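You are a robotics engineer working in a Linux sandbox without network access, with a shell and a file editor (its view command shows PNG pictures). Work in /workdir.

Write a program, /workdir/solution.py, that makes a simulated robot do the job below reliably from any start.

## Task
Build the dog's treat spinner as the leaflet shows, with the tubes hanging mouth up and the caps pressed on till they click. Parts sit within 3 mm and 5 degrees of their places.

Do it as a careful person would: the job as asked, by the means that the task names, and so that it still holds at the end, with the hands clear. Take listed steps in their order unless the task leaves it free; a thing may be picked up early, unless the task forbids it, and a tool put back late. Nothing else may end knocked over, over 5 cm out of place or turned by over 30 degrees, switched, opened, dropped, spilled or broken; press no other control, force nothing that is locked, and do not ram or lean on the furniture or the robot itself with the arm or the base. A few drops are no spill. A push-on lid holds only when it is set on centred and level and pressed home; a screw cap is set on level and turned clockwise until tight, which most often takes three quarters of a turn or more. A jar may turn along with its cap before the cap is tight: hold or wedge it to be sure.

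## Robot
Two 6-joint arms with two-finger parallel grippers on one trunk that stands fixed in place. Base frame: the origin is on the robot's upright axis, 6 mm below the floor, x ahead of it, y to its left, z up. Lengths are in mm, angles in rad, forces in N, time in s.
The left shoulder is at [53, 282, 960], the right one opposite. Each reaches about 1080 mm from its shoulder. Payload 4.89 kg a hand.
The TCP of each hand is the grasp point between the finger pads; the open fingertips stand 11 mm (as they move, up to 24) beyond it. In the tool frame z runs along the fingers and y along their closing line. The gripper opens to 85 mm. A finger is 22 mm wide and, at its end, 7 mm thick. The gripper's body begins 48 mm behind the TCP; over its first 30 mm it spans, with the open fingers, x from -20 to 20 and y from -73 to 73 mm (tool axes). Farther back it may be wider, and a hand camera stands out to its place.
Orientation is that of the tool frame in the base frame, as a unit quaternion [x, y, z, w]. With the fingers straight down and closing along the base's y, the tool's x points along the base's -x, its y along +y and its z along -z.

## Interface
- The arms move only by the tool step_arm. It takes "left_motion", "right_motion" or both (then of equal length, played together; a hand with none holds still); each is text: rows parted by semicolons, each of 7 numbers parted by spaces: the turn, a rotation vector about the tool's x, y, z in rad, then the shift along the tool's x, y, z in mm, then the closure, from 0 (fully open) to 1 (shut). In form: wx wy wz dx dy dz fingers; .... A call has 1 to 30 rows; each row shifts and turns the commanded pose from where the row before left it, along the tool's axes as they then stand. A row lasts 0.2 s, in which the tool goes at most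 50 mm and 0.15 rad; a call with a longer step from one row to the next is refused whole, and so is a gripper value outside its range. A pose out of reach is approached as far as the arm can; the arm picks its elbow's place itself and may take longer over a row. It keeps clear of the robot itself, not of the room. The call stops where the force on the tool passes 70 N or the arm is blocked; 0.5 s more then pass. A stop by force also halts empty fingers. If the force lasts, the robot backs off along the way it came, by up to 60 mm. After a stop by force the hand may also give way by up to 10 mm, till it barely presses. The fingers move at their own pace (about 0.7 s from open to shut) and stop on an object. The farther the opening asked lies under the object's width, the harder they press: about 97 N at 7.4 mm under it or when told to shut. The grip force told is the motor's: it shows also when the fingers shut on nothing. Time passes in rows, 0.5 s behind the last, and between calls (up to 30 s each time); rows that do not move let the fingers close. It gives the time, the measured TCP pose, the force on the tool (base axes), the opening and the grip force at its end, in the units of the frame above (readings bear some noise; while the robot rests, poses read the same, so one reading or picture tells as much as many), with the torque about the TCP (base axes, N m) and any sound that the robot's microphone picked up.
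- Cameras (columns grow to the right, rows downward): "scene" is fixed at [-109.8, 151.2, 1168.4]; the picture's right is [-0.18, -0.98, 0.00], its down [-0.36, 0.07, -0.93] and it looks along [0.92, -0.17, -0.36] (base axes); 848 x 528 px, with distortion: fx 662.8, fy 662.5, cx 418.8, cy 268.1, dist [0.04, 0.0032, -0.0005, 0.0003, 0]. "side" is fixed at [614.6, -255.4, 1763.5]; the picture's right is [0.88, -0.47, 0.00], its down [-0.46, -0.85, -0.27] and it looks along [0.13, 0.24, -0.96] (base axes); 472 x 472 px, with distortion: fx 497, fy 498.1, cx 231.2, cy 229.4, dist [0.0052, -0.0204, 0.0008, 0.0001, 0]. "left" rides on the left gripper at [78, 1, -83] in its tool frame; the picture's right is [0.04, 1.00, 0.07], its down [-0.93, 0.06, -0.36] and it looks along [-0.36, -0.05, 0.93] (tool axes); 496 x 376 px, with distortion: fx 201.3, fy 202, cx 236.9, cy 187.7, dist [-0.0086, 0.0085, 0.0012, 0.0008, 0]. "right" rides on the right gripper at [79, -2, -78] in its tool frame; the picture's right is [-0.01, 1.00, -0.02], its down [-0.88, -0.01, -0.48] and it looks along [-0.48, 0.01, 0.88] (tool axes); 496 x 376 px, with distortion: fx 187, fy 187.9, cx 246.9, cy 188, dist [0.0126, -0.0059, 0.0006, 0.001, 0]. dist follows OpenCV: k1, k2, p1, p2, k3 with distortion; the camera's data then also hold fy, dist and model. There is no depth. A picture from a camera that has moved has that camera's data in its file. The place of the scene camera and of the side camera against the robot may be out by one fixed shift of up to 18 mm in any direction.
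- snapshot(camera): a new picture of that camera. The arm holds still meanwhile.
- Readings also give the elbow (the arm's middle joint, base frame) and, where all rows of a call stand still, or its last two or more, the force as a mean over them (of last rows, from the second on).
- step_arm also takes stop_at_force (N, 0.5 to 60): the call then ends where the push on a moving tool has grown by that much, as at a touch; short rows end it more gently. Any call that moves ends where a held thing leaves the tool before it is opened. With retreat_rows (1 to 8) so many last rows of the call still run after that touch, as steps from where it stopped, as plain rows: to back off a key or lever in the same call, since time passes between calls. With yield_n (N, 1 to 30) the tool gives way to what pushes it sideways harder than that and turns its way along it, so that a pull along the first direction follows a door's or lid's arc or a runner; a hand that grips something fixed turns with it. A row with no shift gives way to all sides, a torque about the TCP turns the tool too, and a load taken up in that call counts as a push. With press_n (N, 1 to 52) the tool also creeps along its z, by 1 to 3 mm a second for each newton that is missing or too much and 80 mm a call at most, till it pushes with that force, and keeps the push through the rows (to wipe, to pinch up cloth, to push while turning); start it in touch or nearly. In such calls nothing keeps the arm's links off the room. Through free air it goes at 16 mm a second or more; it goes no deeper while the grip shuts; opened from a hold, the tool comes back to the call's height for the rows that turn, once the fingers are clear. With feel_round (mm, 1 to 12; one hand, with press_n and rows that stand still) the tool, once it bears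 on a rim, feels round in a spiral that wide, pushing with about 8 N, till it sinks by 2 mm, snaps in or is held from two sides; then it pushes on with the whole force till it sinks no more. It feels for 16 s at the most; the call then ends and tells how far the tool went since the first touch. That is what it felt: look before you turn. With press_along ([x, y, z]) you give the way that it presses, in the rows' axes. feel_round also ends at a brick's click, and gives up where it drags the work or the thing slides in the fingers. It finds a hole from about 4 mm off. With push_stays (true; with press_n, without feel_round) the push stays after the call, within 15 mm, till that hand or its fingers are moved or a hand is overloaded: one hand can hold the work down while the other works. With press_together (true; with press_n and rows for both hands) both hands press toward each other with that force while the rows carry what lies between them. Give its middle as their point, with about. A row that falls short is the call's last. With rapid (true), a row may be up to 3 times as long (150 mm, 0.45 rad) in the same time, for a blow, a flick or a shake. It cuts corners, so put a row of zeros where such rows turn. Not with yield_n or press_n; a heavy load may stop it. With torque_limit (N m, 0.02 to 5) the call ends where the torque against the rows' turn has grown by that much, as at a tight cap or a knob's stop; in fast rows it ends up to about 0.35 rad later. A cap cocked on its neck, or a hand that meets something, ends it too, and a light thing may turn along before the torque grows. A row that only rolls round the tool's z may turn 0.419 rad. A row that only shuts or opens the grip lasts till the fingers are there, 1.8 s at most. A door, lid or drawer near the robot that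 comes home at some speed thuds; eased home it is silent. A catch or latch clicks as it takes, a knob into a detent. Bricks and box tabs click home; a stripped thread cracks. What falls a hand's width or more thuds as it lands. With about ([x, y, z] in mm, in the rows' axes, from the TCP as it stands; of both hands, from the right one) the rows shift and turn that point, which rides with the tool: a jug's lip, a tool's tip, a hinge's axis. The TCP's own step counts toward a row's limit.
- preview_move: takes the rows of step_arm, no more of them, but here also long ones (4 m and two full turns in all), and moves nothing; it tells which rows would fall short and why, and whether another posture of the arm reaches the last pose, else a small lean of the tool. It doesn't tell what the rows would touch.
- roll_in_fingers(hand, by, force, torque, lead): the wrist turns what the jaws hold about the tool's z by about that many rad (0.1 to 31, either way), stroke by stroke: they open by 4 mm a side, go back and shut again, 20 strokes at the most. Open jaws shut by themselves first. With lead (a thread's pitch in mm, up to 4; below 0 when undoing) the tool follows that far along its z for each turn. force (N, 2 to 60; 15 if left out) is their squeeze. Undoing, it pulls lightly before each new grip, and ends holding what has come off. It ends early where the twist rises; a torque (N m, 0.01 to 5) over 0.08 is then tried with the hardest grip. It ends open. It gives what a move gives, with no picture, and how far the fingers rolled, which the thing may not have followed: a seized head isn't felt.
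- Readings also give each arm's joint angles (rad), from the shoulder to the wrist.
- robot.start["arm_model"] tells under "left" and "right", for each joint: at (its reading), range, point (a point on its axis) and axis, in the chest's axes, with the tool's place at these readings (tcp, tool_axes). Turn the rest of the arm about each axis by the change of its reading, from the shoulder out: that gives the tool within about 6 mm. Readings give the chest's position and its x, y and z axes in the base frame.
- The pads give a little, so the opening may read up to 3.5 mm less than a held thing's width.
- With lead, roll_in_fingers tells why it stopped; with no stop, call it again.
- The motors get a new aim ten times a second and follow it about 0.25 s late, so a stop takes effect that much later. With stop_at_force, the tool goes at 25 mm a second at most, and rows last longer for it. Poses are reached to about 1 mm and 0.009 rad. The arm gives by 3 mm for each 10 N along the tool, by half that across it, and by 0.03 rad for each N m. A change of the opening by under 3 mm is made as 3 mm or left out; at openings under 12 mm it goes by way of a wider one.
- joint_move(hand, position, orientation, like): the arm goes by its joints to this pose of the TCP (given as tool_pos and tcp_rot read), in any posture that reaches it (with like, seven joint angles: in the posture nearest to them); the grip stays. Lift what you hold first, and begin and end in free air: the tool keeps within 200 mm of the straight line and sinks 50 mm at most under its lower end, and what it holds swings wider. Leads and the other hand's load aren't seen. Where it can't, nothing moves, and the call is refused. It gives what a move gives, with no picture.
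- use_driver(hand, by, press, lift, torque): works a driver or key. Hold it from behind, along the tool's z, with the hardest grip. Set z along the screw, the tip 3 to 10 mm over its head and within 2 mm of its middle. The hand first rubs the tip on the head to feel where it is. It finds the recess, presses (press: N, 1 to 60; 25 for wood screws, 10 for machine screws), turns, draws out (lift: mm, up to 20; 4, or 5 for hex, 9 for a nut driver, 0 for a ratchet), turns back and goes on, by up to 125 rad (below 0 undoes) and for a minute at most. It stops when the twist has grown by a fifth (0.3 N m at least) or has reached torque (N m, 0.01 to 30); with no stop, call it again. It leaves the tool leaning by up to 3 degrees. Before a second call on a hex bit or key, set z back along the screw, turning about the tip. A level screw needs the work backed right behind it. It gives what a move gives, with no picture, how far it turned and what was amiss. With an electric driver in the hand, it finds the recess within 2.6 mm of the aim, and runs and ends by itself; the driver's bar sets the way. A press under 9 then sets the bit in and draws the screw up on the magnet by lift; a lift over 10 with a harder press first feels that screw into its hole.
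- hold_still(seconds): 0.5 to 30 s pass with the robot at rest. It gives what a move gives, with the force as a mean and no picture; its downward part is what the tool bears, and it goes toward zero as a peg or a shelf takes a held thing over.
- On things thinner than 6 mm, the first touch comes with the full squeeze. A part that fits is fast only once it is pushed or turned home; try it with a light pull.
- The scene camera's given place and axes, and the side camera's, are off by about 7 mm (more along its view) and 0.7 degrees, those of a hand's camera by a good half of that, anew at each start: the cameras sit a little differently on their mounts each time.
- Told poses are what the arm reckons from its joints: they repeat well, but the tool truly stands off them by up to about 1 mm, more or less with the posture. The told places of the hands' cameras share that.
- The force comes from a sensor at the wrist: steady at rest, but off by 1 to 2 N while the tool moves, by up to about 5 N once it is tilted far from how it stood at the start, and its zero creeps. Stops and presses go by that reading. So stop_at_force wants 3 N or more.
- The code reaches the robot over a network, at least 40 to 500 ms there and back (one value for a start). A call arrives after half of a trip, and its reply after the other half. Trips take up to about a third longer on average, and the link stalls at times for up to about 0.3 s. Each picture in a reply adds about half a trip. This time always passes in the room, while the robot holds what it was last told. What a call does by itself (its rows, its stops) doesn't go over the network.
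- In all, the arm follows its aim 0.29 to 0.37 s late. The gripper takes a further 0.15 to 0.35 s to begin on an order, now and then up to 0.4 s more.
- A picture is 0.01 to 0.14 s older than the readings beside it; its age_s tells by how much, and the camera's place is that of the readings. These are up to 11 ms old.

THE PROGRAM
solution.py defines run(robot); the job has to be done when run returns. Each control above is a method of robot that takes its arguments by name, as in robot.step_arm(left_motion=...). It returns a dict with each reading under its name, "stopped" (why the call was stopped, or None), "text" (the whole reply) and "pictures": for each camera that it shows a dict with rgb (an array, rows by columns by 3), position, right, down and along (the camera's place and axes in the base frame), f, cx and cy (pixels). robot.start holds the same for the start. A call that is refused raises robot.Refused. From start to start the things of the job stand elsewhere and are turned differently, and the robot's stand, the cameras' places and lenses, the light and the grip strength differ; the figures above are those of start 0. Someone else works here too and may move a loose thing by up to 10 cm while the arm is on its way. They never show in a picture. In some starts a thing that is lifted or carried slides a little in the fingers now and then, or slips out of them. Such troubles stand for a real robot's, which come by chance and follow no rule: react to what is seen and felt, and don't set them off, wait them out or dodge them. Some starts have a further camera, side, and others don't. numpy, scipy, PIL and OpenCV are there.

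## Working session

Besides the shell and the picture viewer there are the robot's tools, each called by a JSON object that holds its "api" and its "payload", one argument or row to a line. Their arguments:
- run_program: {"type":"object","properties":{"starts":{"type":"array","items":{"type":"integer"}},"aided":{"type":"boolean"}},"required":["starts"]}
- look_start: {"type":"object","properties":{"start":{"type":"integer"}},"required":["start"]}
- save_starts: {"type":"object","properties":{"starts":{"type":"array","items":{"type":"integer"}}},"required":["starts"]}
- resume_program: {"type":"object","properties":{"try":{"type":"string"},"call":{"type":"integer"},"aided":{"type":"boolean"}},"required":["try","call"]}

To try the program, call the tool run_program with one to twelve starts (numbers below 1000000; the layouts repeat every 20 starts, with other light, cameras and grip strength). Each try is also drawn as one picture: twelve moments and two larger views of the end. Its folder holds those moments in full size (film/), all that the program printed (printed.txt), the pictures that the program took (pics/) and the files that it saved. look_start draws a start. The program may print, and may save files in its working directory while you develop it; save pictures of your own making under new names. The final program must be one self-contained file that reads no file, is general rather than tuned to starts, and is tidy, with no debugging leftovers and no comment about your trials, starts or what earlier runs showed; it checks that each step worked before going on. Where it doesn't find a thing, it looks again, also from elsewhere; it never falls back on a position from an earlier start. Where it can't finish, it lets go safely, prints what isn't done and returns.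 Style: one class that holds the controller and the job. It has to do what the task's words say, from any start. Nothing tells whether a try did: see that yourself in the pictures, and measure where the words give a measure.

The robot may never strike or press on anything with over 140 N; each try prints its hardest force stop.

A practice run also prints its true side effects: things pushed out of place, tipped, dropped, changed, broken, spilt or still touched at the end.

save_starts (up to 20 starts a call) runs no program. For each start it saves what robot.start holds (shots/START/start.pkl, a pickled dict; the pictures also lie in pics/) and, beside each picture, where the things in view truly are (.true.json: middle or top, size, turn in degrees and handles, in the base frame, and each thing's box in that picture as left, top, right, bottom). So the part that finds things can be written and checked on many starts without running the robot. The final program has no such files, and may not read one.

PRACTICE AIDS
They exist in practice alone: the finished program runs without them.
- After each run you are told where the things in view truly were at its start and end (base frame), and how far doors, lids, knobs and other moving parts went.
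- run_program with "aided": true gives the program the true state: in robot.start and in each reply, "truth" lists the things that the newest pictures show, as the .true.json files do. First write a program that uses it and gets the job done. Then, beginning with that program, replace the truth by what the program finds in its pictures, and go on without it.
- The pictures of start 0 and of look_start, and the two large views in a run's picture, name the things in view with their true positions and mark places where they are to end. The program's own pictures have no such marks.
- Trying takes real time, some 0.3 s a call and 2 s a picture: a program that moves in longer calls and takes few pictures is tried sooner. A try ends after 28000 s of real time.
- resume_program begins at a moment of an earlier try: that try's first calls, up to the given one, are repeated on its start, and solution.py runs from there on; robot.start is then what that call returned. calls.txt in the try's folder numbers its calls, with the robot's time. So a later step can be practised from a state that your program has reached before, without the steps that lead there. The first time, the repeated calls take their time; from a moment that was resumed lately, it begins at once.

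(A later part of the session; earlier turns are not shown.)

{"api": "run_program", "payload": {
  "starts": [2,4,5,8,9,11,13,15,16,17,19,23],
  "aided": true
}}

```text
start 2: the program ran to its end; ended at 666 s after 356 calls; force stops 0; side effects: none; picture: runs/018_start2/film.png
truly, at the start (base frame, mm): spinner base middle [778.0, -110.0, 754.0], turned -103.0 degrees; forked post middle [646.0, 118.0, 746.0], turned 11.0 degrees; forked post middle [640.0, 193.0, 746.0], turned 2.0 degrees; forked post middle [841.0, 129.0, 746.0], turned -15.0 degrees; forked post middle [855.0, 221.0, 746.0], turned 14.0 degrees; treat tube middle [570.0, -336.0, 780.0], turned -33.0 degrees; treat tube middle [690.0, -359.0, 780.0], turned -133.0 degrees; treat tube middle [765.0, -399.0, 780.0], turned -130.0 degrees; keeper cap middle [671.0, 295.0, 746.0], turned 126.0 degrees; keeper cap middle [591.0, -259.0, 746.0], turned 29.0 degrees; keeper cap middle [641.0, -169.0, 746.0], turned -2.0 degrees; keeper cap middle [580.0, -24.0, 746.0], turned 70.0 degrees; paw balm tin middle [577.0, -482.0, 751.0], turned -76.0 degrees; puppy chews box middle [624.0, -627.0, 753.0], turned -48.0 degrees; ear wipes box middle [778.0, -473.0, 749.0], turned -65.0 degrees; kitten pate tin middle [740.0, -648.0, 752.0], turned 38.0 degrees
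truly, at the end (base frame, mm): spinner base middle [778.0, -110.0, 754.0], turned -103.0 degrees; forked post middle [750.0, -234.0, 808.0], turned -102.0 degrees; forked post middle [769.0, -151.0, 808.0], turned -103.0 degrees; forked post middle [787.0, -69.0, 808.0], turned -102.0 degrees; forked post middle [806.0, 14.0, 808.0], turned -103.0 degrees; treat tube middle [796.0, -28.0, 829.0], turned 77.0 degrees; treat tube middle [778.0, -110.0, 829.0], turned -103.0 degrees; treat tube middle [760.0, -192.0, 829.0], turned -103.0 degrees; keeper cap middle [750.0, -234.0, 868.0], turned 79.0 degrees; keeper cap middle [787.0, -69.0, 868.0], turned 78.0 degrees; keeper cap middle [806.0, 14.0, 868.0], turned 77.0 degrees; keeper cap middle [769.0, -151.0, 868.0], turned 77.0 degrees; paw balm tin middle [577.0, -482.0, 751.0], turned -76.0 degrees; puppy chews box middle [624.0, -627.0, 753.0], turned -48.0 degrees
truly, parts that move: shelter carton left bottom flap turns from 90 (shut) to 0 (open) degrees: 0 at the start, 0 to 0 on the way, 0 at the end
The spinner is built.
cpu 31 calls 357

start 4: the program ran to its end; ended at 847 s after 373 calls; force stops 0; side effects: none; picture: runs/018_start4/film.png
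truly, at the start (base frame, mm): spinner base middle [833.0, 8.0, 755.0], turned -77.0 degrees; forked post middle [693.0, 232.0, 748.0], turned 4.0 degrees; forked post middle [672.0, 311.0, 748.0], turned -21.0 degrees; forked post middle [825.0, 226.0, 748.0], turned 0.0 degrees; forked post middle [824.0, 313.0, 748.0], turned 1.0 degrees; treat tube middle [847.0, -322.0, 780.0], turned -90.0 degrees; treat tube middle [667.0, -353.0, 780.0], turned 32.0 degrees; treat tube middle [707.0, -221.0, 780.0], turned -128.0 degrees; keeper cap middle [615.0, 137.0, 748.0], turned -34.0 degrees; keeper cap middle [657.0, -93.0, 748.0], turned -47.0 degrees; keeper cap middle [829.0, -227.0, 748.0], turned -149.0 degrees; keeper cap middle [613.0, -168.0, 748.0], turned 82.0 degrees; paw balm tin middle [744.0, -385.0, 754.0], turned -93.0 degrees; puppy chews box middle [709.0, -564.0, 755.0], turned -21.0 degrees
truly, at the end (base frame, mm): spinner base middle [833.0, 8.0, 755.0], turned -77.0 degrees; forked post middle [862.0, -111.0, 808.0], turned -77.0 degrees; forked post middle [843.0, -32.0, 808.0], turned -77.0 degrees; forked post middle [824.0, 48.0, 808.0], turned -76.0 degrees; forked post middle [805.0, 127.0, 808.0], turned -77.0 degrees; treat tube middle [815.0, 86.0, 828.0], turned -76.0 degrees; treat tube middle [833.0, 8.0, 828.0], turned 103.0 degrees; treat tube middle [852.0, -71.0, 828.0], turned -77.0 degrees; keeper cap middle [843.0, -32.0, 866.0], turned -77.0 degrees; keeper cap middle [824.0, 48.0, 865.0], turned -76.0 degrees; keeper cap middle [862.0, -111.0, 865.0], turned -78.0 degrees; keeper cap middle [805.0, 127.0, 865.0], turned 103.0 degrees
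Setback: a tube does not seem to sit right.
The spinner is built.
cpu 31 calls 374

start 5: the program ran to its end; ended at 1341 s after 647 calls; force stops 0; side effects: none; picture: runs/018_start5/film.png
truly, at the start (base frame, mm): spinner base middle [874.0, 89.0, 756.0], turned -84.0 degrees; forked post middle [712.0, 310.0, 748.0], turned -6.0 degrees; forked post middle [668.0, 396.0, 748.0], turned 12.0 degrees; forked post middle [843.0, 305.0, 748.0], turned -9.0 degrees; forked post middle [841.0, 391.0, 748.0], turned 0.0 degrees; treat tube middle [791.0, -270.0, 779.0], turned 174.0 degrees; treat tube middle [917.0, -151.0, 779.0], turned 134.0 degrees; treat tube middle [689.0, -268.0, 779.0], turned 51.0 degrees; keeper cap middle [916.0, 454.0, 748.0], turned -97.0 degrees; keeper cap middle [762.0, 16.0, 748.0], turned -67.0 degrees; keeper cap middle [719.0, -138.0, 748.0], turned -151.0 degrees; keeper cap middle [703.0, -35.0, 748.0], turned -174.0 degrees; paw balm tin middle [718.0, -369.0, 755.0], turned -120.0 degrees; puppy chews box middle [776.0, -455.0, 780.0], turned -40.0 degrees; kitten pate tin middle [885.0, -363.0, 756.0], turned -64.0 degrees; ear wipes box middle [942.0, -287.0, 752.0], turned -41.0 degrees
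truly, at the end (base frame, mm): spinner base middle [868.0, 94.0, 756.0], turned -83.0 degrees; forked post middle [873.0, 56.0, 805.0], turned -83.0 degrees; forked post middle [882.0, -20.0, 805.0], turned -83.0 degrees; forked post middle [864.0, 133.0, 805.0], turned -82.0 degrees; forked post middle [855.0, 209.0, 805.0], turned -83.0 degrees; treat tube middle [859.0, 172.0, 825.0], turned 97.0 degrees; treat tube middle [868.0, 95.0, 825.0], turned -83.0 degrees; treat tube middle [877.0, 18.0, 825.0], turned 97.0 degrees; keeper cap middle [873.0, 56.0, 860.0], turned 97.0 degrees; keeper cap middle [882.0, -20.0, 860.0], turned -83.0 degrees; keeper cap middle [855.0, 209.0, 860.0], turned 97.0 degrees; keeper cap middle [864.0, 133.0, 860.0], turned 98.0 degrees
truly, parts that move: shelter carton left wall turns from 90 (shut) to 0 (open) degrees: 2 at the start, 2 to 2 on the way, 2 at the end; kitchen scale tare button slides from 0 (shut) to 2 (open) mm: -0 at the start, -0 to -0 on the way, -0 at the end
Setback: a tube does not seem to sit right.
Setback: a cap does not seem to sit right.
Setback: something is in the way over a cap.
Setback: a cap did not go into its place.
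Setback: a cap did not go into its place.
Setback: a cap does not seem to sit right.
The spinner is built.
cpu 63 calls 648

start 8: the program ran to its end; ended at 682 s after 366 calls; force stops 0; side effects: none; picture: runs/018_start8/film.png
truly, at the start (base frame, mm): spinner base middle [739.0, 29.0, 757.0], turned -89.0 degrees; forked post middle [571.0, 198.0, 750.0], turned -21.0 degrees; forked post middle [532.0, 286.0, 750.0], turned 1.0 degrees; forked post middle [689.0, 254.0, 750.0], turned 4.0 degrees; forked post middle [715.0, 370.0, 750.0], turned 17.0 degrees; treat tube middle [578.0, -204.0, 781.0], turned 71.0 degrees; treat tube middle [690.0, -235.0, 781.0], turned -71.0 degrees; treat tube middle [794.0, -227.0, 781.0], turned -50.0 degrees; keeper cap middle [583.0, 123.0, 750.0], turned -109.0 degrees; keeper cap middle [511.0, 110.0, 750.0], turned 143.0 degrees; keeper cap middle [547.0, -22.0, 750.0], turned 93.0 degrees; keeper cap middle [770.0, -341.0, 750.0], turned 83.0 degrees; paw balm tin middle [635.0, -359.0, 755.0], turned -56.0 degrees; puppy chews box middle [629.0, -488.0, 758.0], turned -24.0 degrees; kitchen scale middle [880.0, 729.0, 910.0], turned 69.0 degrees; kitten pate tin middle [731.0, -501.0, 758.0], turned -103.0 degrees
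truly, at the end (base frame, mm): spinner base middle [739.0, 29.0, 757.0], turned -89.0 degrees; forked post middle [741.0, -89.0, 808.0], turned -89.0 degrees; forked post middle [740.0, -11.0, 808.0], turned -89.0 degrees; forked post middle [739.0, 69.0, 808.0], turned -89.0 degrees; forked post middle [738.0, 148.0, 808.0], turned -89.0 degrees; treat tube middle [738.0, 109.0, 828.0], turned 91.0 degrees; treat tube middle [739.0, 28.0, 828.0], turned -90.0 degrees; treat tube middle [740.0, -49.0, 828.0], turned -89.0 degrees; keeper cap middle [738.0, 148.0, 863.0], turned -89.0 degrees; keeper cap middle [740.0, -11.0, 863.0], turned 90.0 degrees; keeper cap middle [739.0, 69.0, 863.0], turned 91.0 degrees; keeper cap middle [741.0, -89.0, 864.0], turned -89.0 degrees; puppy chews box middle [629.0, -488.0, 758.0], turned -24.0 degrees; paw balm tin middle [635.0, -359.0, 755.0], turned -56.0 degrees
truly, parts that move: shelter carton left bottom flap turns from 90 (shut) to 0 (open) degrees: 0 at the start, 0 to 0 on the way, 0 at the end
The spinner is built.
cpu 30 calls 367

start 9: the program ran to its end; ended at 945 s after 433 calls; force stops 0; side effects: none; picture: runs/018_start9/film.png
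truly, at the start (base frame, mm): spinner base middle [789.0, -109.0, 749.0], turned -94.0 degrees; forked post middle [599.0, 108.0, 742.0], turned 32.0 degrees; forked post middle [630.0, 268.0, 742.0], turned 5.0 degrees; forked post middle [788.0, 122.0, 742.0], turned -4.0 degrees; forked post middle [791.0, 195.0, 742.0], turned -11.0 degrees; treat tube middle [546.0, -409.0, 774.0], turned 106.0 degrees; treat tube middle [527.0, -162.0, 774.0], turned 23.0 degrees; treat tube middle [797.0, -398.0, 774.0], turned -82.0 degrees; keeper cap middle [705.0, -365.0, 742.0], turned -68.0 degrees; keeper cap middle [607.0, -289.0, 742.0], turned -178.0 degrees; keeper cap middle [618.0, -61.0, 742.0], turned -32.0 degrees; keeper cap middle [550.0, -41.0, 742.0], turned -62.0 degrees; paw balm tin middle [590.0, -490.0, 747.0], turned 135.0 degrees; ear wipes box middle [729.0, -473.0, 766.0], turned -154.0 degrees; leaflet middle [982.0, 10.0, 865.0], turned -93.0 degrees; puppy chews box middle [630.0, -613.0, 750.0], turned -140.0 degrees
truly, at the end (base frame, mm): spinner base middle [790.0, -108.0, 749.0], turned -95.0 degrees; forked post middle [780.0, -230.0, 802.0], turned -94.0 degrees; forked post middle [787.0, -149.0, 802.0], turned -95.0 degrees; forked post middle [800.0, 14.0, 802.0], turned -94.0 degrees; forked post middle [793.0, -67.0, 802.0], turned -94.0 degrees; treat tube middle [797.0, -27.0, 822.0], turned 86.0 degrees; treat tube middle [790.0, -107.0, 822.0], turned 85.0 degrees; treat tube middle [784.0, -189.0, 822.0], turned -95.0 degrees; keeper cap middle [787.0, -149.0, 859.0], turned 85.0 degrees; keeper cap middle [793.0, -67.0, 859.0], turned 86.0 degrees; keeper cap middle [780.0, -230.0, 859.0], turned 87.0 degrees; keeper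 cap middle [800.0, 14.0, 859.0], turned -94.0 degrees; paw balm tin middle [590.0, -490.0, 747.0], turned 135.0 degrees; puppy chews box middle [630.0, -613.0, 750.0], turned -140.0 degrees
truly, parts that move: shelter carton left bottom flap turns from 90 (shut) to 0 (open) degrees: 0 at the start, 0 to 0 on the way, 0 at the end
Setback: a tube did not go into its place.
Setback: a tube does not seem to sit right.
The spinner is built.
cpu 42 calls 434

start 11: the program ran to its end; ended at 681 s after 371 calls; force stops 0; side effects: none; picture: runs/018_start11/film.png
truly, at the start (base frame, mm): spinner base middle [821.0, 3.0, 760.0], turned -91.0 degrees; forked post middle [649.0, 220.0, 752.0], turned -7.0 degrees; forked post middle [656.0, 362.0, 752.0], turned 8.0 degrees; forked post middle [810.0, 223.0, 752.0], turned 6.0 degrees; forked post middle [789.0, 301.0, 752.0], turned -13.0 degrees; treat tube middle [878.0, -262.0, 787.0], turned 150.0 degrees; treat tube middle [694.0, -236.0, 787.0], turned 27.0 degrees; treat tube middle [595.0, -316.0, 787.0], turned -171.0 degrees; keeper cap middle [602.0, 71.0, 752.0], turned 90.0 degrees; keeper cap middle [668.0, 150.0, 752.0], turned -11.0 degrees; keeper cap middle [624.0, -148.0, 752.0], turned 42.0 degrees; keeper cap middle [779.0, -327.0, 752.0], turned -27.0 degrees; paw balm tin middle [691.0, -367.0, 758.0], turned -123.0 degrees; kitchen scale middle [956.0, 693.0, 912.0], turned 138.0 degrees; puppy chews box middle [648.0, -523.0, 770.0], turned -45.0 degrees
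truly, at the end (base frame, mm): spinner base middle [821.0, 3.0, 760.0], turned -91.0 degrees; forked post middle [819.0, -125.0, 816.0], turned -91.0 degrees; forked post middle [820.0, -40.0, 816.0], turned -91.0 degrees; forked post middle [823.0, 132.0, 816.0], turned -91.0 degrees; forked post middle [822.0, 46.0, 816.0], turned -91.0 degrees; treat tube middle [822.0, 89.0, 837.0], turned -91.0 degrees; treat tube middle [821.0, 4.0, 837.0], turned 89.0 degrees; treat tube middle [820.0, -82.0, 837.0], turned -91.0 degrees; keeper cap middle [823.0, 132.0, 876.0], turned 89.0 degrees; keeper cap middle [822.0, 46.0, 876.0], turned -90.0 degrees; keeper cap middle [820.0, -40.0, 876.0], turned -91.0 degrees; keeper cap middle [819.0, -125.0, 876.0], turned -91.0 degrees; puppy chews box middle [648.0, -523.0, 770.0], turned -45.0 degrees; paw balm tin middle [691.0, -367.0, 758.0], turned -123.0 degrees
Setback: a post slipped out of the fingers.
Setback: a tube does not seem to sit right.
The spinner is built.
cpu 36 calls 372

start 13: the program ran to its end; ended at 827 s after 394 calls; force stops 0; side effects: none; picture: runs/018_start13/film.png
truly, at the start (base frame, mm): spinner base middle [730.0, 106.0, 762.0], turned 109.0 degrees; forked post middle [561.0, 310.0, 755.0], turned 1.0 degrees; forked post middle [566.0, 391.0, 755.0], turned -3.0 degrees; forked post middle [710.0, 317.0, 755.0], turned -8.0 degrees; forked post middle [715.0, 386.0, 755.0], turned -7.0 degrees; treat tube middle [738.0, -124.0, 788.0], turned 46.0 degrees; treat tube middle [725.0, -282.0, 788.0], turned 81.0 degrees; treat tube middle [534.0, -121.0, 788.0], turned 108.0 degrees; keeper cap middle [570.0, 213.0, 755.0], turned 59.0 degrees; keeper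 cap middle [592.0, -133.0, 755.0], turned -31.0 degrees; keeper cap middle [570.0, 92.0, 755.0], turned -46.0 degrees; keeper cap middle [561.0, -213.0, 755.0], turned -61.0 degrees; leaflet middle [926.0, 222.0, 878.0], turned -83.0 degrees; paw balm tin middle [630.0, -345.0, 760.0], turned -121.0 degrees; puppy chews box middle [694.0, -443.0, 763.0], turned -27.0 degrees
truly, at the end (base frame, mm): spinner base middle [730.0, 106.0, 762.0], turned 109.0 degrees; forked post middle [771.0, -11.0, 815.0], turned -71.0 degrees; forked post middle [744.0, 67.0, 815.0], turned -71.0 degrees; forked post middle [689.0, 222.0, 815.0], turned -71.0 degrees; forked post middle [717.0, 144.0, 815.0], turned -71.0 degrees; treat tube middle [703.0, 183.0, 836.0], turned 109.0 degrees; treat tube middle [731.0, 105.0, 836.0], turned 109.0 degrees; treat tube middle [757.0, 29.0, 836.0], turned 109.0 degrees; keeper cap middle [771.0, -11.0, 873.0], turned -71.0 degrees; keeper cap middle [717.0, 144.0, 873.0], turned -70.0 degrees; keeper cap middle [689.0, 222.0, 873.0], turned -71.0 degrees; keeper cap middle [744.0, 67.0, 873.0], turned 109.0 degrees; paw balm tin middle [630.0, -345.0, 760.0], turned -121.0 degrees; puppy chews box middle [694.0, -443.0, 763.0], turned -27.0 degrees; shelter carton left bottom flap middle [613.0, -675.0, 754.0], turned to 0.0 degrees (shut 90.0, open 0.0)
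truly, parts that move: shelter carton left bottom flap turns from 90 (shut) to 0 (open) degrees: 0 at the start, 0 to 0 on the way, 0 at the end; shelter carton left top flap turns from 90 (shut) to 0 (open) degrees: 0 at the start, 0 to 0 on the way, 0 at the end
Setback: a tube does not seem to sit right.
Setback: a cap slipped out of the fingers.
Setback: a cap slipped out of the fingers.
The spinner is built.
cpu 40 calls 395

start 15: the program ran to its end; ended at 706 s after 367 calls; force stops 0; side effects: none; picture: runs/018_start15/film.png
truly, at the start (base frame, mm): spinner base middle [705.0, -48.0, 764.0], turned -104.0 degrees; forked post middle [613.0, 202.0, 756.0], turned -18.0 degrees; forked post middle [569.0, 316.0, 756.0], turned 7.0 degrees; forked post middle [774.0, 206.0, 756.0], turned -6.0 degrees; forked post middle [731.0, 327.0, 756.0], turned -14.0 degrees; treat tube middle [580.0, -237.0, 788.0], turned 18.0 degrees; treat tube middle [663.0, -320.0, 788.0], turned 105.0 degrees; treat tube middle [523.0, -350.0, 788.0], turned -11.0 degrees; keeper cap middle [625.0, 142.0, 756.0], turned -105.0 degrees; keeper cap middle [531.0, 21.0, 756.0], turned 146.0 degrees; keeper cap middle [554.0, -165.0, 756.0], turned -169.0 degrees; keeper cap middle [818.0, -85.0, 756.0], turned 180.0 degrees; leaflet middle [958.0, 88.0, 880.0], turned -91.0 degrees; paw balm tin middle [642.0, -456.0, 762.0], turned -117.0 degrees; puppy chews box middle [582.0, -527.0, 791.0], turned -100.0 degrees; ear wipes box middle [728.0, -412.0, 760.0], turned -104.0 degrees
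truly, at the end (base frame, mm): spinner base middle [704.0, -47.0, 764.0], turned -102.0 degrees; forked post middle [679.0, -163.0, 815.0], turned -102.0 degrees; forked post middle [696.0, -86.0, 815.0], turned -102.0 degrees; forked post middle [713.0, -8.0, 815.0], turned -102.0 degrees; forked post middle [730.0, 70.0, 815.0], turned -102.0 degrees; treat tube middle [721.0, 30.0, 835.0], turned 78.0 degrees; treat tube middle [704.0, -48.0, 835.0], turned 77.0 degrees; treat tube middle [687.0, -125.0, 835.0], turned 78.0 degrees; keeper cap middle [730.0, 70.0, 871.0], turned -102.0 degrees; keeper cap middle [713.0, -8.0, 871.0], turned 78.0 degrees; keeper cap middle [696.0, -86.0, 871.0], turned -102.0 degrees; keeper cap middle [679.0, -163.0, 871.0], turned -102.0 degrees; puppy chews box middle [582.0, -527.0, 791.0], turned -100.0 degrees; paw balm tin middle [642.0, -456.0, 762.0], turned -117.0 degrees; shelter carton left bottom flap middle [527.0, -704.0, 756.0], turned to 0.0 degrees (shut 90.0, open 0.0); shelter carton front bottom flap middle [520.0, -738.0, 749.0], turned to 0.0 degrees (shut 90.0, open 0.0)
truly, parts that move: shelter carton left bottom flap turns from 90 (shut) to 0 (open) degrees: 0 at the start, 0 to 0 on the way, 0 at the end; shelter carton front bottom flap turns from 90 (shut) to 0 (open) degrees: 0 at the start, 0 to 0 on the way, 0 at the end
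The spinner is built.
cpu 31 calls 368

start 16: the program ran to its end; ended at 987 s after 404 calls; force stops 0; side effects: none; picture: runs/018_start16/film.png
truly, at the start (base frame, mm): spinner base middle [821.0, 30.0, 748.0], turned -88.0 degrees; forked post middle [668.0, 228.0, 741.0], turned -5.0 degrees; forked post middle [686.0, 303.0, 741.0], turned -7.0 degrees; forked post middle [813.0, 230.0, 741.0], turned -9.0 degrees; forked post middle [830.0, 390.0, 741.0], turned 31.0 degrees; treat tube middle [848.0, -265.0, 771.0], turned 49.0 degrees; treat tube middle [709.0, -289.0, 771.0], turned -64.0 degrees; treat tube middle [751.0, -200.0, 771.0], turned -83.0 degrees; keeper cap middle [642.0, 424.0, 741.0], turned 34.0 degrees; keeper cap middle [597.0, 124.0, 741.0], turned 144.0 degrees; keeper cap middle [826.0, -175.0, 741.0], turned 177.0 degrees; keeper cap middle [660.0, -44.0, 741.0], turned 165.0 degrees; ear wipes box middle [853.0, -355.0, 755.0], turned 35.0 degrees; paw balm tin middle [731.0, -443.0, 746.0], turned -62.0 degrees; leaflet middle [1022.0, 146.0, 865.0], turned -87.0 degrees; kitten pate tin middle [813.0, -479.0, 748.0], turned 132.0 degrees
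truly, at the end (base frame, mm): spinner base middle [821.0, 31.0, 748.0], turned -86.0 degrees; forked post middle [828.0, -82.0, 796.0], turned -87.0 degrees; forked post middle [824.0, -6.0, 796.0], turned -86.0 degrees; forked post middle [819.0, 68.0, 796.0], turned -86.0 degrees; forked post middle [814.0, 144.0, 796.0], turned -86.0 degrees; treat tube middle [817.0, 105.0, 815.0], turned 94.0 degrees; treat tube middle [821.0, 32.0, 815.0], turned -87.0 degrees; treat tube middle [826.0, -45.0, 815.0], turned -86.0 degrees; keeper cap middle [824.0, -6.0, 849.0], turned -87.0 degrees; keeper cap middle [819.0, 68.0, 849.0], turned 94.0 degrees; keeper cap middle [828.0, -82.0, 849.0], turned -87.0 degrees; keeper cap middle [814.0, 144.0, 849.0], turned 94.0 degrees
truly, parts that move: shelter carton left bottom flap turns from 90 (shut) to 0 (open) degrees: 0 at the start, 0 to 0 on the way, 0 at the end
Setback: a cap is no longer where it was.
The spinner is built.
cpu 35 calls 405

start 17: the program ran to its end; ended at 878 s after 420 calls; force stops 0; side effects: none; picture: runs/018_start17/film.png
truly, at the start (base frame, mm): spinner base middle [748.0, 45.0, 760.0], turned -83.0 degrees; forked post middle [613.0, 227.0, 753.0], turned 7.0 degrees; forked post middle [587.0, 322.0, 753.0], turned 21.0 degrees; forked post middle [763.0, 254.0, 753.0], turned 10.0 degrees; forked post middle [738.0, 367.0, 753.0], turned -14.0 degrees; treat tube middle [675.0, -255.0, 786.0], turned 28.0 degrees; treat tube middle [809.0, -253.0, 786.0], turned 90.0 degrees; treat tube middle [734.0, -318.0, 786.0], turned -75.0 degrees; keeper cap middle [633.0, 58.0, 753.0], turned 135.0 degrees; keeper cap middle [637.0, -154.0, 753.0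], turned -45.0 degrees; keeper cap middle [596.0, -36.0, 753.0], turned 139.0 degrees; keeper cap middle [564.0, 69.0, 753.0], turned -16.0 degrees; paw balm tin middle [626.0, -398.0, 759.0], turned -32.0 degrees; ear wipes box middle [809.0, -425.0, 780.0], turned -121.0 degrees; leaflet middle [955.0, 133.0, 876.0], turned -86.0 degrees; puppy chews box middle [589.0, -517.0, 761.0], turned -102.0 degrees
truly, at the end (base frame, mm): spinner base middle [744.0, 43.0, 760.0], turned -84.0 degrees; forked post middle [732.0, 167.0, 814.0], turned -84.0 degrees; forked post middle [757.0, -81.0, 814.0], turned -84.0 degrees; forked post middle [749.0, 1.0, 814.0], turned -84.0 degrees; forked post middle [740.0, 84.0, 814.0], turned -84.0 degrees; treat tube middle [736.0, 126.0, 835.0], turned 96.0 degrees; treat tube middle [744.0, 43.0, 835.0], turned 96.0 degrees; treat tube middle [753.0, -39.0, 835.0], turned -84.0 degrees; keeper cap middle [749.0, 1.0, 872.0], turned 95.0 degrees; keeper cap middle [757.0, -81.0, 872.0], turned -84.0 degrees; keeper cap middle [740.0, 84.0, 872.0], turned 96.0 degrees; keeper cap middle [732.0, 167.0, 872.0], turned -85.0 degrees; puppy chews box middle [589.0, -517.0, 761.0], turned -102.0 degrees; paw balm tin middle [626.0, -398.0, 759.0], turned -32.0 degrees; shelter carton left bottom flap middle [592.0, -656.0, 752.0], turned to 0.0 degrees (shut 90.0, open 0.0); shelter carton front bottom flap middle [577.0, -688.0, 745.0], turned to 0.0 degrees (shut 90.0, open 0.0)
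truly, parts that move: shelter carton left bottom flap turns from 90 (shut) to 0 (open) degrees: 0 at the start, 0 to 0 on the way, 0 at the end; shelter carton front bottom flap turns from 90 (shut) to 0 (open) degrees: 0 at the start, 0 to 0 on the way, 0 at the end
Setback: something is in the way over a post.
Setback: a tube does not seem to sit right.
The spinner is built.
cpu 45 calls 421

start 19: the program ran to its end; ended at 751 s after 405 calls; force stops 0; side effects: none; picture: runs/018_start19/film.png
truly, at the start (base frame, mm): spinner base middle [807.0, -23.0, 747.0], turned -75.0 degrees; forked post middle [623.0, 215.0, 739.0], turned -13.0 degrees; forked post middle [646.0, 368.0, 739.0], turned -3.0 degrees; forked post middle [781.0, 234.0, 739.0], turned -3.0 degrees; forked post middle [756.0, 312.0, 739.0], turned 14.0 degrees; treat tube middle [853.0, -320.0, 773.0], turned 64.0 degrees; treat tube middle [693.0, -300.0, 773.0], turned -20.0 degrees; treat tube middle [619.0, -216.0, 773.0], turned 8.0 degrees; keeper cap middle [592.0, -34.0, 739.0], turned -8.0 degrees; keeper cap middle [619.0, 147.0, 739.0], turned -179.0 degrees; keeper cap middle [672.0, -1.0, 739.0], turned -144.0 degrees; keeper cap middle [893.0, -234.0, 739.0], turned -78.0 degrees; paw balm tin middle [735.0, -374.0, 746.0], turned -47.0 degrees; puppy chews box middle [680.0, -506.0, 746.0], turned -107.0 degrees
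truly, at the end (base frame, mm): spinner base middle [807.0, -23.0, 747.0], turned -75.0 degrees; forked post middle [840.0, -144.0, 801.0], turned -75.0 degrees; forked post middle [776.0, 97.0, 801.0], turned -75.0 degrees; forked post middle [797.0, 17.0, 801.0], turned -75.0 degrees; forked post middle [818.0, -63.0, 801.0], turned -75.0 degrees; treat tube middle [787.0, 56.0, 821.0], turned 105.0 degrees; treat tube middle [808.0, -23.0, 821.0], turned 105.0 degrees; treat tube middle [829.0, -103.0, 821.0], turned 105.0 degrees; keeper cap middle [797.0, 17.0, 859.0], turned -75.0 degrees; keeper cap middle [818.0, -63.0, 859.0], turned 105.0 degrees; keeper cap middle [776.0, 97.0, 859.0], turned -75.0 degrees; keeper cap middle [840.0, -144.0, 859.0], turned -75.0 degrees; puppy chews box middle [680.0, -506.0, 746.0], turned -107.0 degrees
truly, parts that move: shelter carton left bottom flap turns from 90 (shut) to 0 (open) degrees: 0 at the start, 0 to 0 on the way, 0 at the end
Setback: a post slipped out of the fingers.
The spinner is built.
cpu 40 calls 406

start 23: the program ran to its end; ended at 1972 s after 961 calls; force stops 0; side effects: none; picture: runs/018_start23/film.png
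truly, at the start (base frame, mm): spinner base middle [921.0, 80.0, 752.0], turned -97.0 degrees; forked post middle [781.0, 268.0, 745.0], turned -7.0 degrees; forked post middle [791.0, 362.0, 745.0], turned -29.0 degrees; forked post middle [922.0, 290.0, 745.0], turned -19.0 degrees; forked post middle [960.0, 374.0, 745.0], turned -15.0 degrees; treat tube middle [960.0, -188.0, 776.0], turned 52.0 degrees; treat tube middle [709.0, -274.0, 776.0], turned 80.0 degrees; treat tube middle [846.0, -211.0, 776.0], turned 151.0 degrees; keeper cap middle [780.0, 129.0, 745.0], turned -100.0 degrees; keeper cap middle [805.0, 201.0, 745.0], turned 117.0 degrees; keeper cap middle [789.0, -29.0, 745.0], turned -34.0 degrees; keeper cap middle [681.0, 123.0, 745.0], turned 21.0 degrees; paw balm tin middle [786.0, -306.0, 751.0], turned -126.0 degrees; puppy chews box middle [713.0, -468.0, 753.0], turned -134.0 degrees
truly, at the end (base frame, mm): spinner base middle [921.0, 80.0, 752.0], turned -97.0 degrees; forked post middle [916.0, 41.0, 803.0], turned 83.0 degrees; forked post middle [907.0, -39.0, 803.0], turned -97.0 degrees; forked post middle [935.0, 197.0, 803.0], turned -97.0 degrees; forked post middle [926.0, 119.0, 803.0], turned -97.0 degrees; treat tube middle [930.0, 158.0, 822.0], turned -97.0 degrees; treat tube middle [921.0, 80.0, 822.0], turned -97.0 degrees; treat tube middle [911.0, -3.0, 823.0], turned -97.0 degrees; keeper cap middle [935.0, 197.0, 858.0], turned 83.0 degrees; keeper cap middle [805.0, 201.0, 745.0], turned 117.0 degrees; keeper cap middle [926.0, 119.0, 858.0], turned -96.0 degrees; keeper cap middle [916.0, 35.0, 859.0], turned 83.0 degrees; puppy chews box middle [713.0, -469.0, 753.0], turned -134.0 degrees
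truly, parts that move: shelter carton left top flap turns from 90 (shut) to 0 (open) degrees: 0 at the start, 0 to 0 on the way, 0 at the end; shelter carton left wall turns from 90 (shut) to 0 (open) degrees: 2 at the start, 2 to 2 on the way, 2 at the end; kitchen scale tare button slides from 0 (shut) to 2 (open) mm: -0 at the start, -0 to -0 on the way, -0 at the end; prep bench east drawer slides from 0 (shut) to 350 (open) mm: 0 at the start, 0 to 0 on the way, 0 at the end
Setback: the fingers missed a post.
Setback: a post slipped out of the fingers.
Setback: a post slipped out of the fingers.
Setback: a tube slipped out of the fingers.
Setback: a cap does not seem to sit right.
Setback: a tube lies where no hand gets at it.
Setback: no wood post is to be seen.
Setback: no wood post is to be seen.
Setback: no wood post is to be seen.
Setback: no wood post is to be seen.
Setback: no wood post is to be seen.
Setback: no wood post is to be seen.
Setback: a post lies where no hand gets at it.
Setback: no wood post is to be seen.
Not done: post 3, tube 3, cap 3, cap 4
cpu 261 calls 962
```

```bash
cd /workdir
for s in 2 4 5 8 9 11 13 15 16 17 19 23; do echo "== $s"; grep -E "seated \('tube|insert \('tube" runs/018_start$s/notes.txt | sed 's/ \+/ /g' | cut -c1-90 | head -14; done
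```

```text
== 2
171 insert ('tube', 0) False [-0.4 -0.3 -0.5] [0.6 0.2 4.1] False
174 seated ('tube', 0) [ 1.5 -0.2 2.2] 0.4 0.83 89
204 insert ('tube', 1) False [-0.8 -0.1 0.1] [ 1. -0.7 0.3] False
207 seated ('tube', 1) [ 1. -0.5 2.3] 0.1 0.84 90
224 insert ('tube', 2) False [-0.4 1. 0.1] [ 0.3 -0.1 4.4] False
227 seated ('tube', 2) [0. 0.5 1. ] 0.4 0.77 90
355 seated ('tube', 0) [ 1.4 -0.7 1.3] 1.3 0.65 299
355 seated ('tube', 1) [ 0.4 -0.6 1. ] 0.7 0.72 397
355 seated ('tube', 2) [-0.1 0.4 1. ] 0.5 0.7 394
== 4
175 insert ('tube', 0) False [-0.2 -0.2 0.3] [-0.7 0.7 2.3] False
178 seated ('tube', 0) [ 1.2 -0.6 1.7] 0.2 0.79 93
195 insert ('tube', 1) False [ 0.7 -0.6 -0. ] [0.7 0.9 1.1] False
198 seated ('tube', 1) [ 2. -1. 2.1] 0.3 0.77 92
221 seated ('tube', 0) [ 0. -0.6 0.9] 0.4 0.66 450
221 seated ('tube', 1) [ 0.9 -0.6 0.9] 0.7 0.64 429
239 insert ('tube', 2) False [-0.2 0.2 0.1] [0.6 0.1 0.8] False
242 seated ('tube', 2) [ 1.4 -0.1 2.3] 0.2 0.81 90
372 seated ('tube', 0) [ 0.5 -0.5 0.9] 0.6 0.72 411
372 seated ('tube', 1) [-0.1 -0.6 0.9] 1.3 0.69 388
372 seated ('tube', 2) [-0.3 -0.6 0.9] 0.5 0.74 290
== 5
176 insert ('tube', 0) False [-0.6 0.2 0.2] [-2.8 -1.8 2.9] False
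179 seated ('tube', 0) [-2.4 0.2 1.6] 0.4 0.77 92
198 insert ('tube', 1) False [0.5 0.2 0.2] [-0.2 -0.3 5. ] False
201 seated ('tube', 1) [-0.3 -0. 7.1] 1.3 0.73 86
224 seated ('tube', 0) [-1.6 -0.2 0.8] 0.4 0.74 422
224 seated ('tube', 1) [-0.2 -0.2 0.7] 0.6 0.77 422
242 insert ('tube', 2) False [-1.3 0.6 -0.9] [0.5 0.5 4.2] False
245 seated ('tube', 2) [ 0.1 -0.1 2. ] 0.1 0.75 94
288 seated ('tube', 0) [-0.6 -0.9 1. ] 0.4 0.76 397
288 seated ('tube', 1) [-0.3 -0.1 0.9] 0.8 0.77 422
288 seated ('tube', 2) [-0.8 -0.4 0.7] 1.8 0.65 323
408 seated ('tube', 0) [-1. -0.8 0.8] 0.8 0.79 385
408 seated ('tube', 1) [-0.2 -0.2 0.8] 0.5 0.81 375
408 seated ('tube', 2) [-0.8 -0.4 0.8] 1.2 0.7 295
== 8
155 insert ('tube', 0) False [0. 0.6 0.1] [-0.4 -0.1 0.6] False
158 seated ('tube', 0) [1.2 0.5 1.9] 0.2 0.83 91
189 insert ('tube', 1) False [-0. 0.1 0. ] [-1.1 -0.3 1. ] False
192 seated ('tube', 1) [2.3 0.3 1.8] 0.2 0.76 88
222 insert ('tube', 2) False [-0. 0. 0.] [ 0.6 -0.4 4.4] False
225 seated ('tube', 2) [-1.6 -0.5 0.9] 0.2 0.54 88
365 seated ('tube', 0) [-0.3 -0.3 1.1] 1.1 0.78 377
365 seated ('tube', 1) [ 1.4 -0.3 0.9] 0.5 0.73 389
365 seated ('tube', 2) [-0.8 -0.3 0.5] 0.7 0.66 305
== 9
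160 insert ('tube', 0) False [-0.8 0.5 22.6] [0. 0.4 1.3] False
162 insert ('tube', 0) True [ 0.4 0.6 21.9] [0.5 0.6 1.4] False
171 insert ('tube', 0) False [-0.4 0.4 22.3] [0.2 0.4 0.6] False
173 insert ('tube', 0) True [-0. 1.5 21.8] [0.3 0.8 1. ] False
221 insert ('tube', 0) False [-0. -0.4 0.1] [-0.9 0. 3.8] False
224 seated ('tube', 0) [-1.3 0.2 1.8] 0.6 0.73 83
242 insert ('tube', 1) False [-0.7 0.3 0.4] [-0.3 0.5 0.4] False
245 seated ('tube', 1) [-0.7 0.1 1.1] 0.5 0.71 95
262 insert ('tube', 2) False [-0.3 0.3 0.2] [-1.2 -0.3 3.2] False
265 seated ('tube', 2) [-1.9 0.3 2.9] 0.5 0.53 90
287 seated ('tube', 0) [0.4 0. 0.6] 0.7 0.68 356
287 seated ('tube', 1) [-0.4 -0.4 0.6] 1.2 0.53 436
287 seated ('tube', 2) [-0.3 0. 0.7] 0.5 0.58 408
432 seated ('tube', 0) [ 0.5 -0.1 0.9] 1.7 0.72 292
== 11
176 insert ('tube', 0) False [ 0.1 0.6 -0.1] [0.7 0.7 3.6] False
179 seated ('tube', 0) [ 1.1 -0. 1.3] 0.1 0.76 93
196 insert ('tube', 1) False [-0.4 0.1 0.1] [-1. 0.5 1.4] False
199 seated ('tube', 1) [1.5 0.2 2.9] 0.7 0.8 92
222 seated ('tube', 0) [ 0.2 -0.8 1.4] 1.0 0.69 404
222 seated ('tube', 1) [-0.5 -0.7 1.4] 0.3 0.64 433
240 insert ('tube', 2) False [-0.3 0.1 -0.1] [0. 1.1 1. ] False
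243 seated ('tube', 2) [ 1.1 -0.1 2.4] 0.9 0.82 96
370 seated ('tube', 0) [ 0.2 -0.7 1.2] 1.0 0.72 373
370 seated ('tube', 1) [-0.4 -0.9 1.3] 0.6 0.7 388
370 seated ('tube', 2) [-0.6 -0.7 1.4] 0.8 0.78 323
== 13
142 insert ('tube', 0) False [-0.3 0.3 1.1] [-0.5 0.5 0.9] False
145 seated ('tube', 0) [ 1.5 -0.2 2. ] 0.5 0.8 88
163 insert ('tube', 1) False [0.4 0.4 0.7] [-0.6 0.4 1.8] False
166 seated ('tube', 1) [0.8 0.2 1.5] 0.2 0.77 90
184 insert ('tube', 2) False [-0.1 0.5 0.1] [0.1 0.2 0.4] False
187 seated ('tube', 2) [-1.7 0.3 2.6] 0.8 0.69 88
209 seated ('tube', 0) [ 0.6 -0. 1.2] 0.4 0.67 424
209 seated ('tube', 1) [ 0.1 -0. 1.2] 0.3 0.68 394
209 seated ('tube', 2) [-1. -0.2 1. ] 0.5 0.69 287
240 seated ('tube', 0) [ 0.8 -0. 1.3] 0.3 0.66 419
240 seated ('tube', 1) [ 0.2 -0. 1.2] 0.3 0.69 390
240 seated ('tube', 2) [-1. -0.2 0.9] 0.6 0.7 284
296 seated ('tube', 0) [-0.3 -0.1 1.1] 0.3 0.67 404
296 seated ('tube', 1) [ 0.3 -0. 1.2] 0.3 0.66 396
== 15
166 insert ('tube', 0) False [ 0.9 0.2 -0.4] [-0.5 0.8 3.2] False
169 seated ('tube', 0) [ 1.7 -0.3 1.4] 0.1 0.83 91
187 insert ('tube', 1) False [-0.3 0.5 0.6] [-0.4 -0.3 1.3] False
190 seated ('tube', 1) [-0.1 0.1 0.6] 0.7 0.76 90
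220 insert ('tube', 2) False [-0. 0.2 22.2] [-0.1 0.1 1.7] False
222 insert ('tube', 2) True [-0.1 0.9 0.8] [-0.4 0. 2. ] False
225 seated ('tube', 2) [0.9 0. 1.8] 0.3 0.79 90
366 seated ('tube', 0) [ 0.7 -0.7 1.6] 1.0 0.62 273
366 seated ('tube', 1) [ 1.3 -0.4 1.4] 0.1 0.6 374
366 seated ('tube', 2) [0.7 0. 1.2] 0.3 0.75 381
== 16
175 insert ('tube', 0) False [ 0.6 -0.4 -1.2] [ 0. -1.2 2.2] False
178 seated ('tube', 0) [ 2. -0. 1.9] 0.4 0.78 95
195 insert ('tube', 1) False [ 0.4 -0.3 -1.2] [ 0.1 -0.8 0.6] False
198 seated ('tube', 1) [0.8 0.4 1.5] 0.2 0.78 88
228 insert ('tube', 2) False [0.1 0.2 0.3] [-0.1 0.1 0.9] False
231 seated ('tube', 2) [ 1.2 -0.1 2. ] 0.0 0.8 91
335 seated ('tube', 0) [ 0.4 -0.3 1. ] 0.7 0.62 388
335 seated ('tube', 1) [-0.6 -0.1 0.8] 0.4 0.68 404
335 seated ('tube', 2) [ 0.6 -0.5 0.8] 0.9 0.67 332
403 seated ('tube', 0) [ 0.3 -0.3 1.3] 1.3 0.64 386
403 seated ('tube', 1) [-0.6 -0.2 1.1] 0.3 0.67 390
403 seated ('tube', 2) [ 0.7 -0.5 0.7] 1.1 0.69 305
== 17
219 insert ('tube', 0) False [-0.5 0.3 0.6] [0. 0.8 1.3] False
222 seated ('tube', 0) [-0.6 -0. 1.5] 1.0 0.78 92
239 insert ('tube', 1) False [-0.3 0.5 0.3] [-0.2 0.5 1.7] False
242 seated ('tube', 1) [ 1.1 -0.6 2.8] 0.6 0.8 90
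265 seated ('tube', 0) [-0.6 -0.1 0.7] 0.4 0.68 414
265 seated ('tube', 1) [-0.1 -0.5 0.4] 0.7 0.7 415
283 insert ('tube', 2) False [-0.2 -0.1 0.7] [-0.6 0.7 1.5] False
286 seated ('tube', 2) [-0.8 0.3 2.3] 0.1 0.72 91
419 seated ('tube', 0) [-0.7 -0.2 0.7] 0.5 0.73 376
419 seated ('tube', 1) [ 0.1 -0.8 0.4] 0.6 0.75 372
419 seated ('tube', 2) [0.2 0.1 0.4] 0.6 0.77 262
== 19
207 insert ('tube', 0) False [-0. -0.3 0.1] [-0.6 -0.3 0.8] False
210 seated ('tube', 0) [1.6 0.2 1.9] 0.1 0.83 89
227 insert ('tube', 1) False [0.1 0.3 0.1] [ 0. -0.7 0.4] False
230 seated ('tube', 1) [0.7 0.5 1.3] 0.2 0.83 89
247 insert ('tube', 2) False [-0.5 0.1 0.1] [-0.1 0.4 1.4] False
250 seated ('tube', 2) [1.7 0.1 2.4] 0.3 0.73 89
404 seated ('tube', 0) [ 0.8 -0.5 1.3] 0.6 0.82 323
404 seated ('tube', 1) [ 0.4 -0.6 1.2] 0.8 0.77 381
404 seated ('tube', 2) [-0.2 -0.4 1. ] 1.1 0.7 375
== 23
304 insert ('tube', 0) False [ 0.1 -0.1 -0.2] [ 1.3 -1.2 2.6] False
307 seated ('tube', 0) [-1.7 -0.9 1.2] 0.4 0.68 92
338 seated ('tube', 0) [-0.4 -1. 1.3] 1.4 0.69 451
394 insert ('tube', 1) False [0.3 0.4 0. ] [ 1. -0.8 3.2] False
397 seated ('tube', 1) [-0.3 0.1 0.7] 0.7 0.68 93
415 insert ('tube', 2) False [ 0.7 -0.2 -0.1] [0.1 1.6 2.3] False
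418 seated ('tube', 2) [ 1.9 -0.8 1.1] 0.1 0.88 93
536 seated ('tube', 0) [ 0.3 -1.2 1.4] 0.4 0.73 408
536 seated ('tube', 1) [-0.4 -0.6 1.1] 1.2 0.76 382
536 seated ('tube', 2) [ 4.2 -0.8 1.1] 1.2 0.79 295
558 seated ('tube', 0) [ 0.4 -1.3 1.4] 0.3 0.72 408
558 seated ('tube', 1) [-0.3 -0.7 1.1] 1.0 0.72 393
618 seated ('tube', 0) [ 0.3 -1.1 1.3] 0.6 0.72 400
618 seated ('tube', 1) [-0.2 -0.5 1. ] 1.0 0.73 409
```

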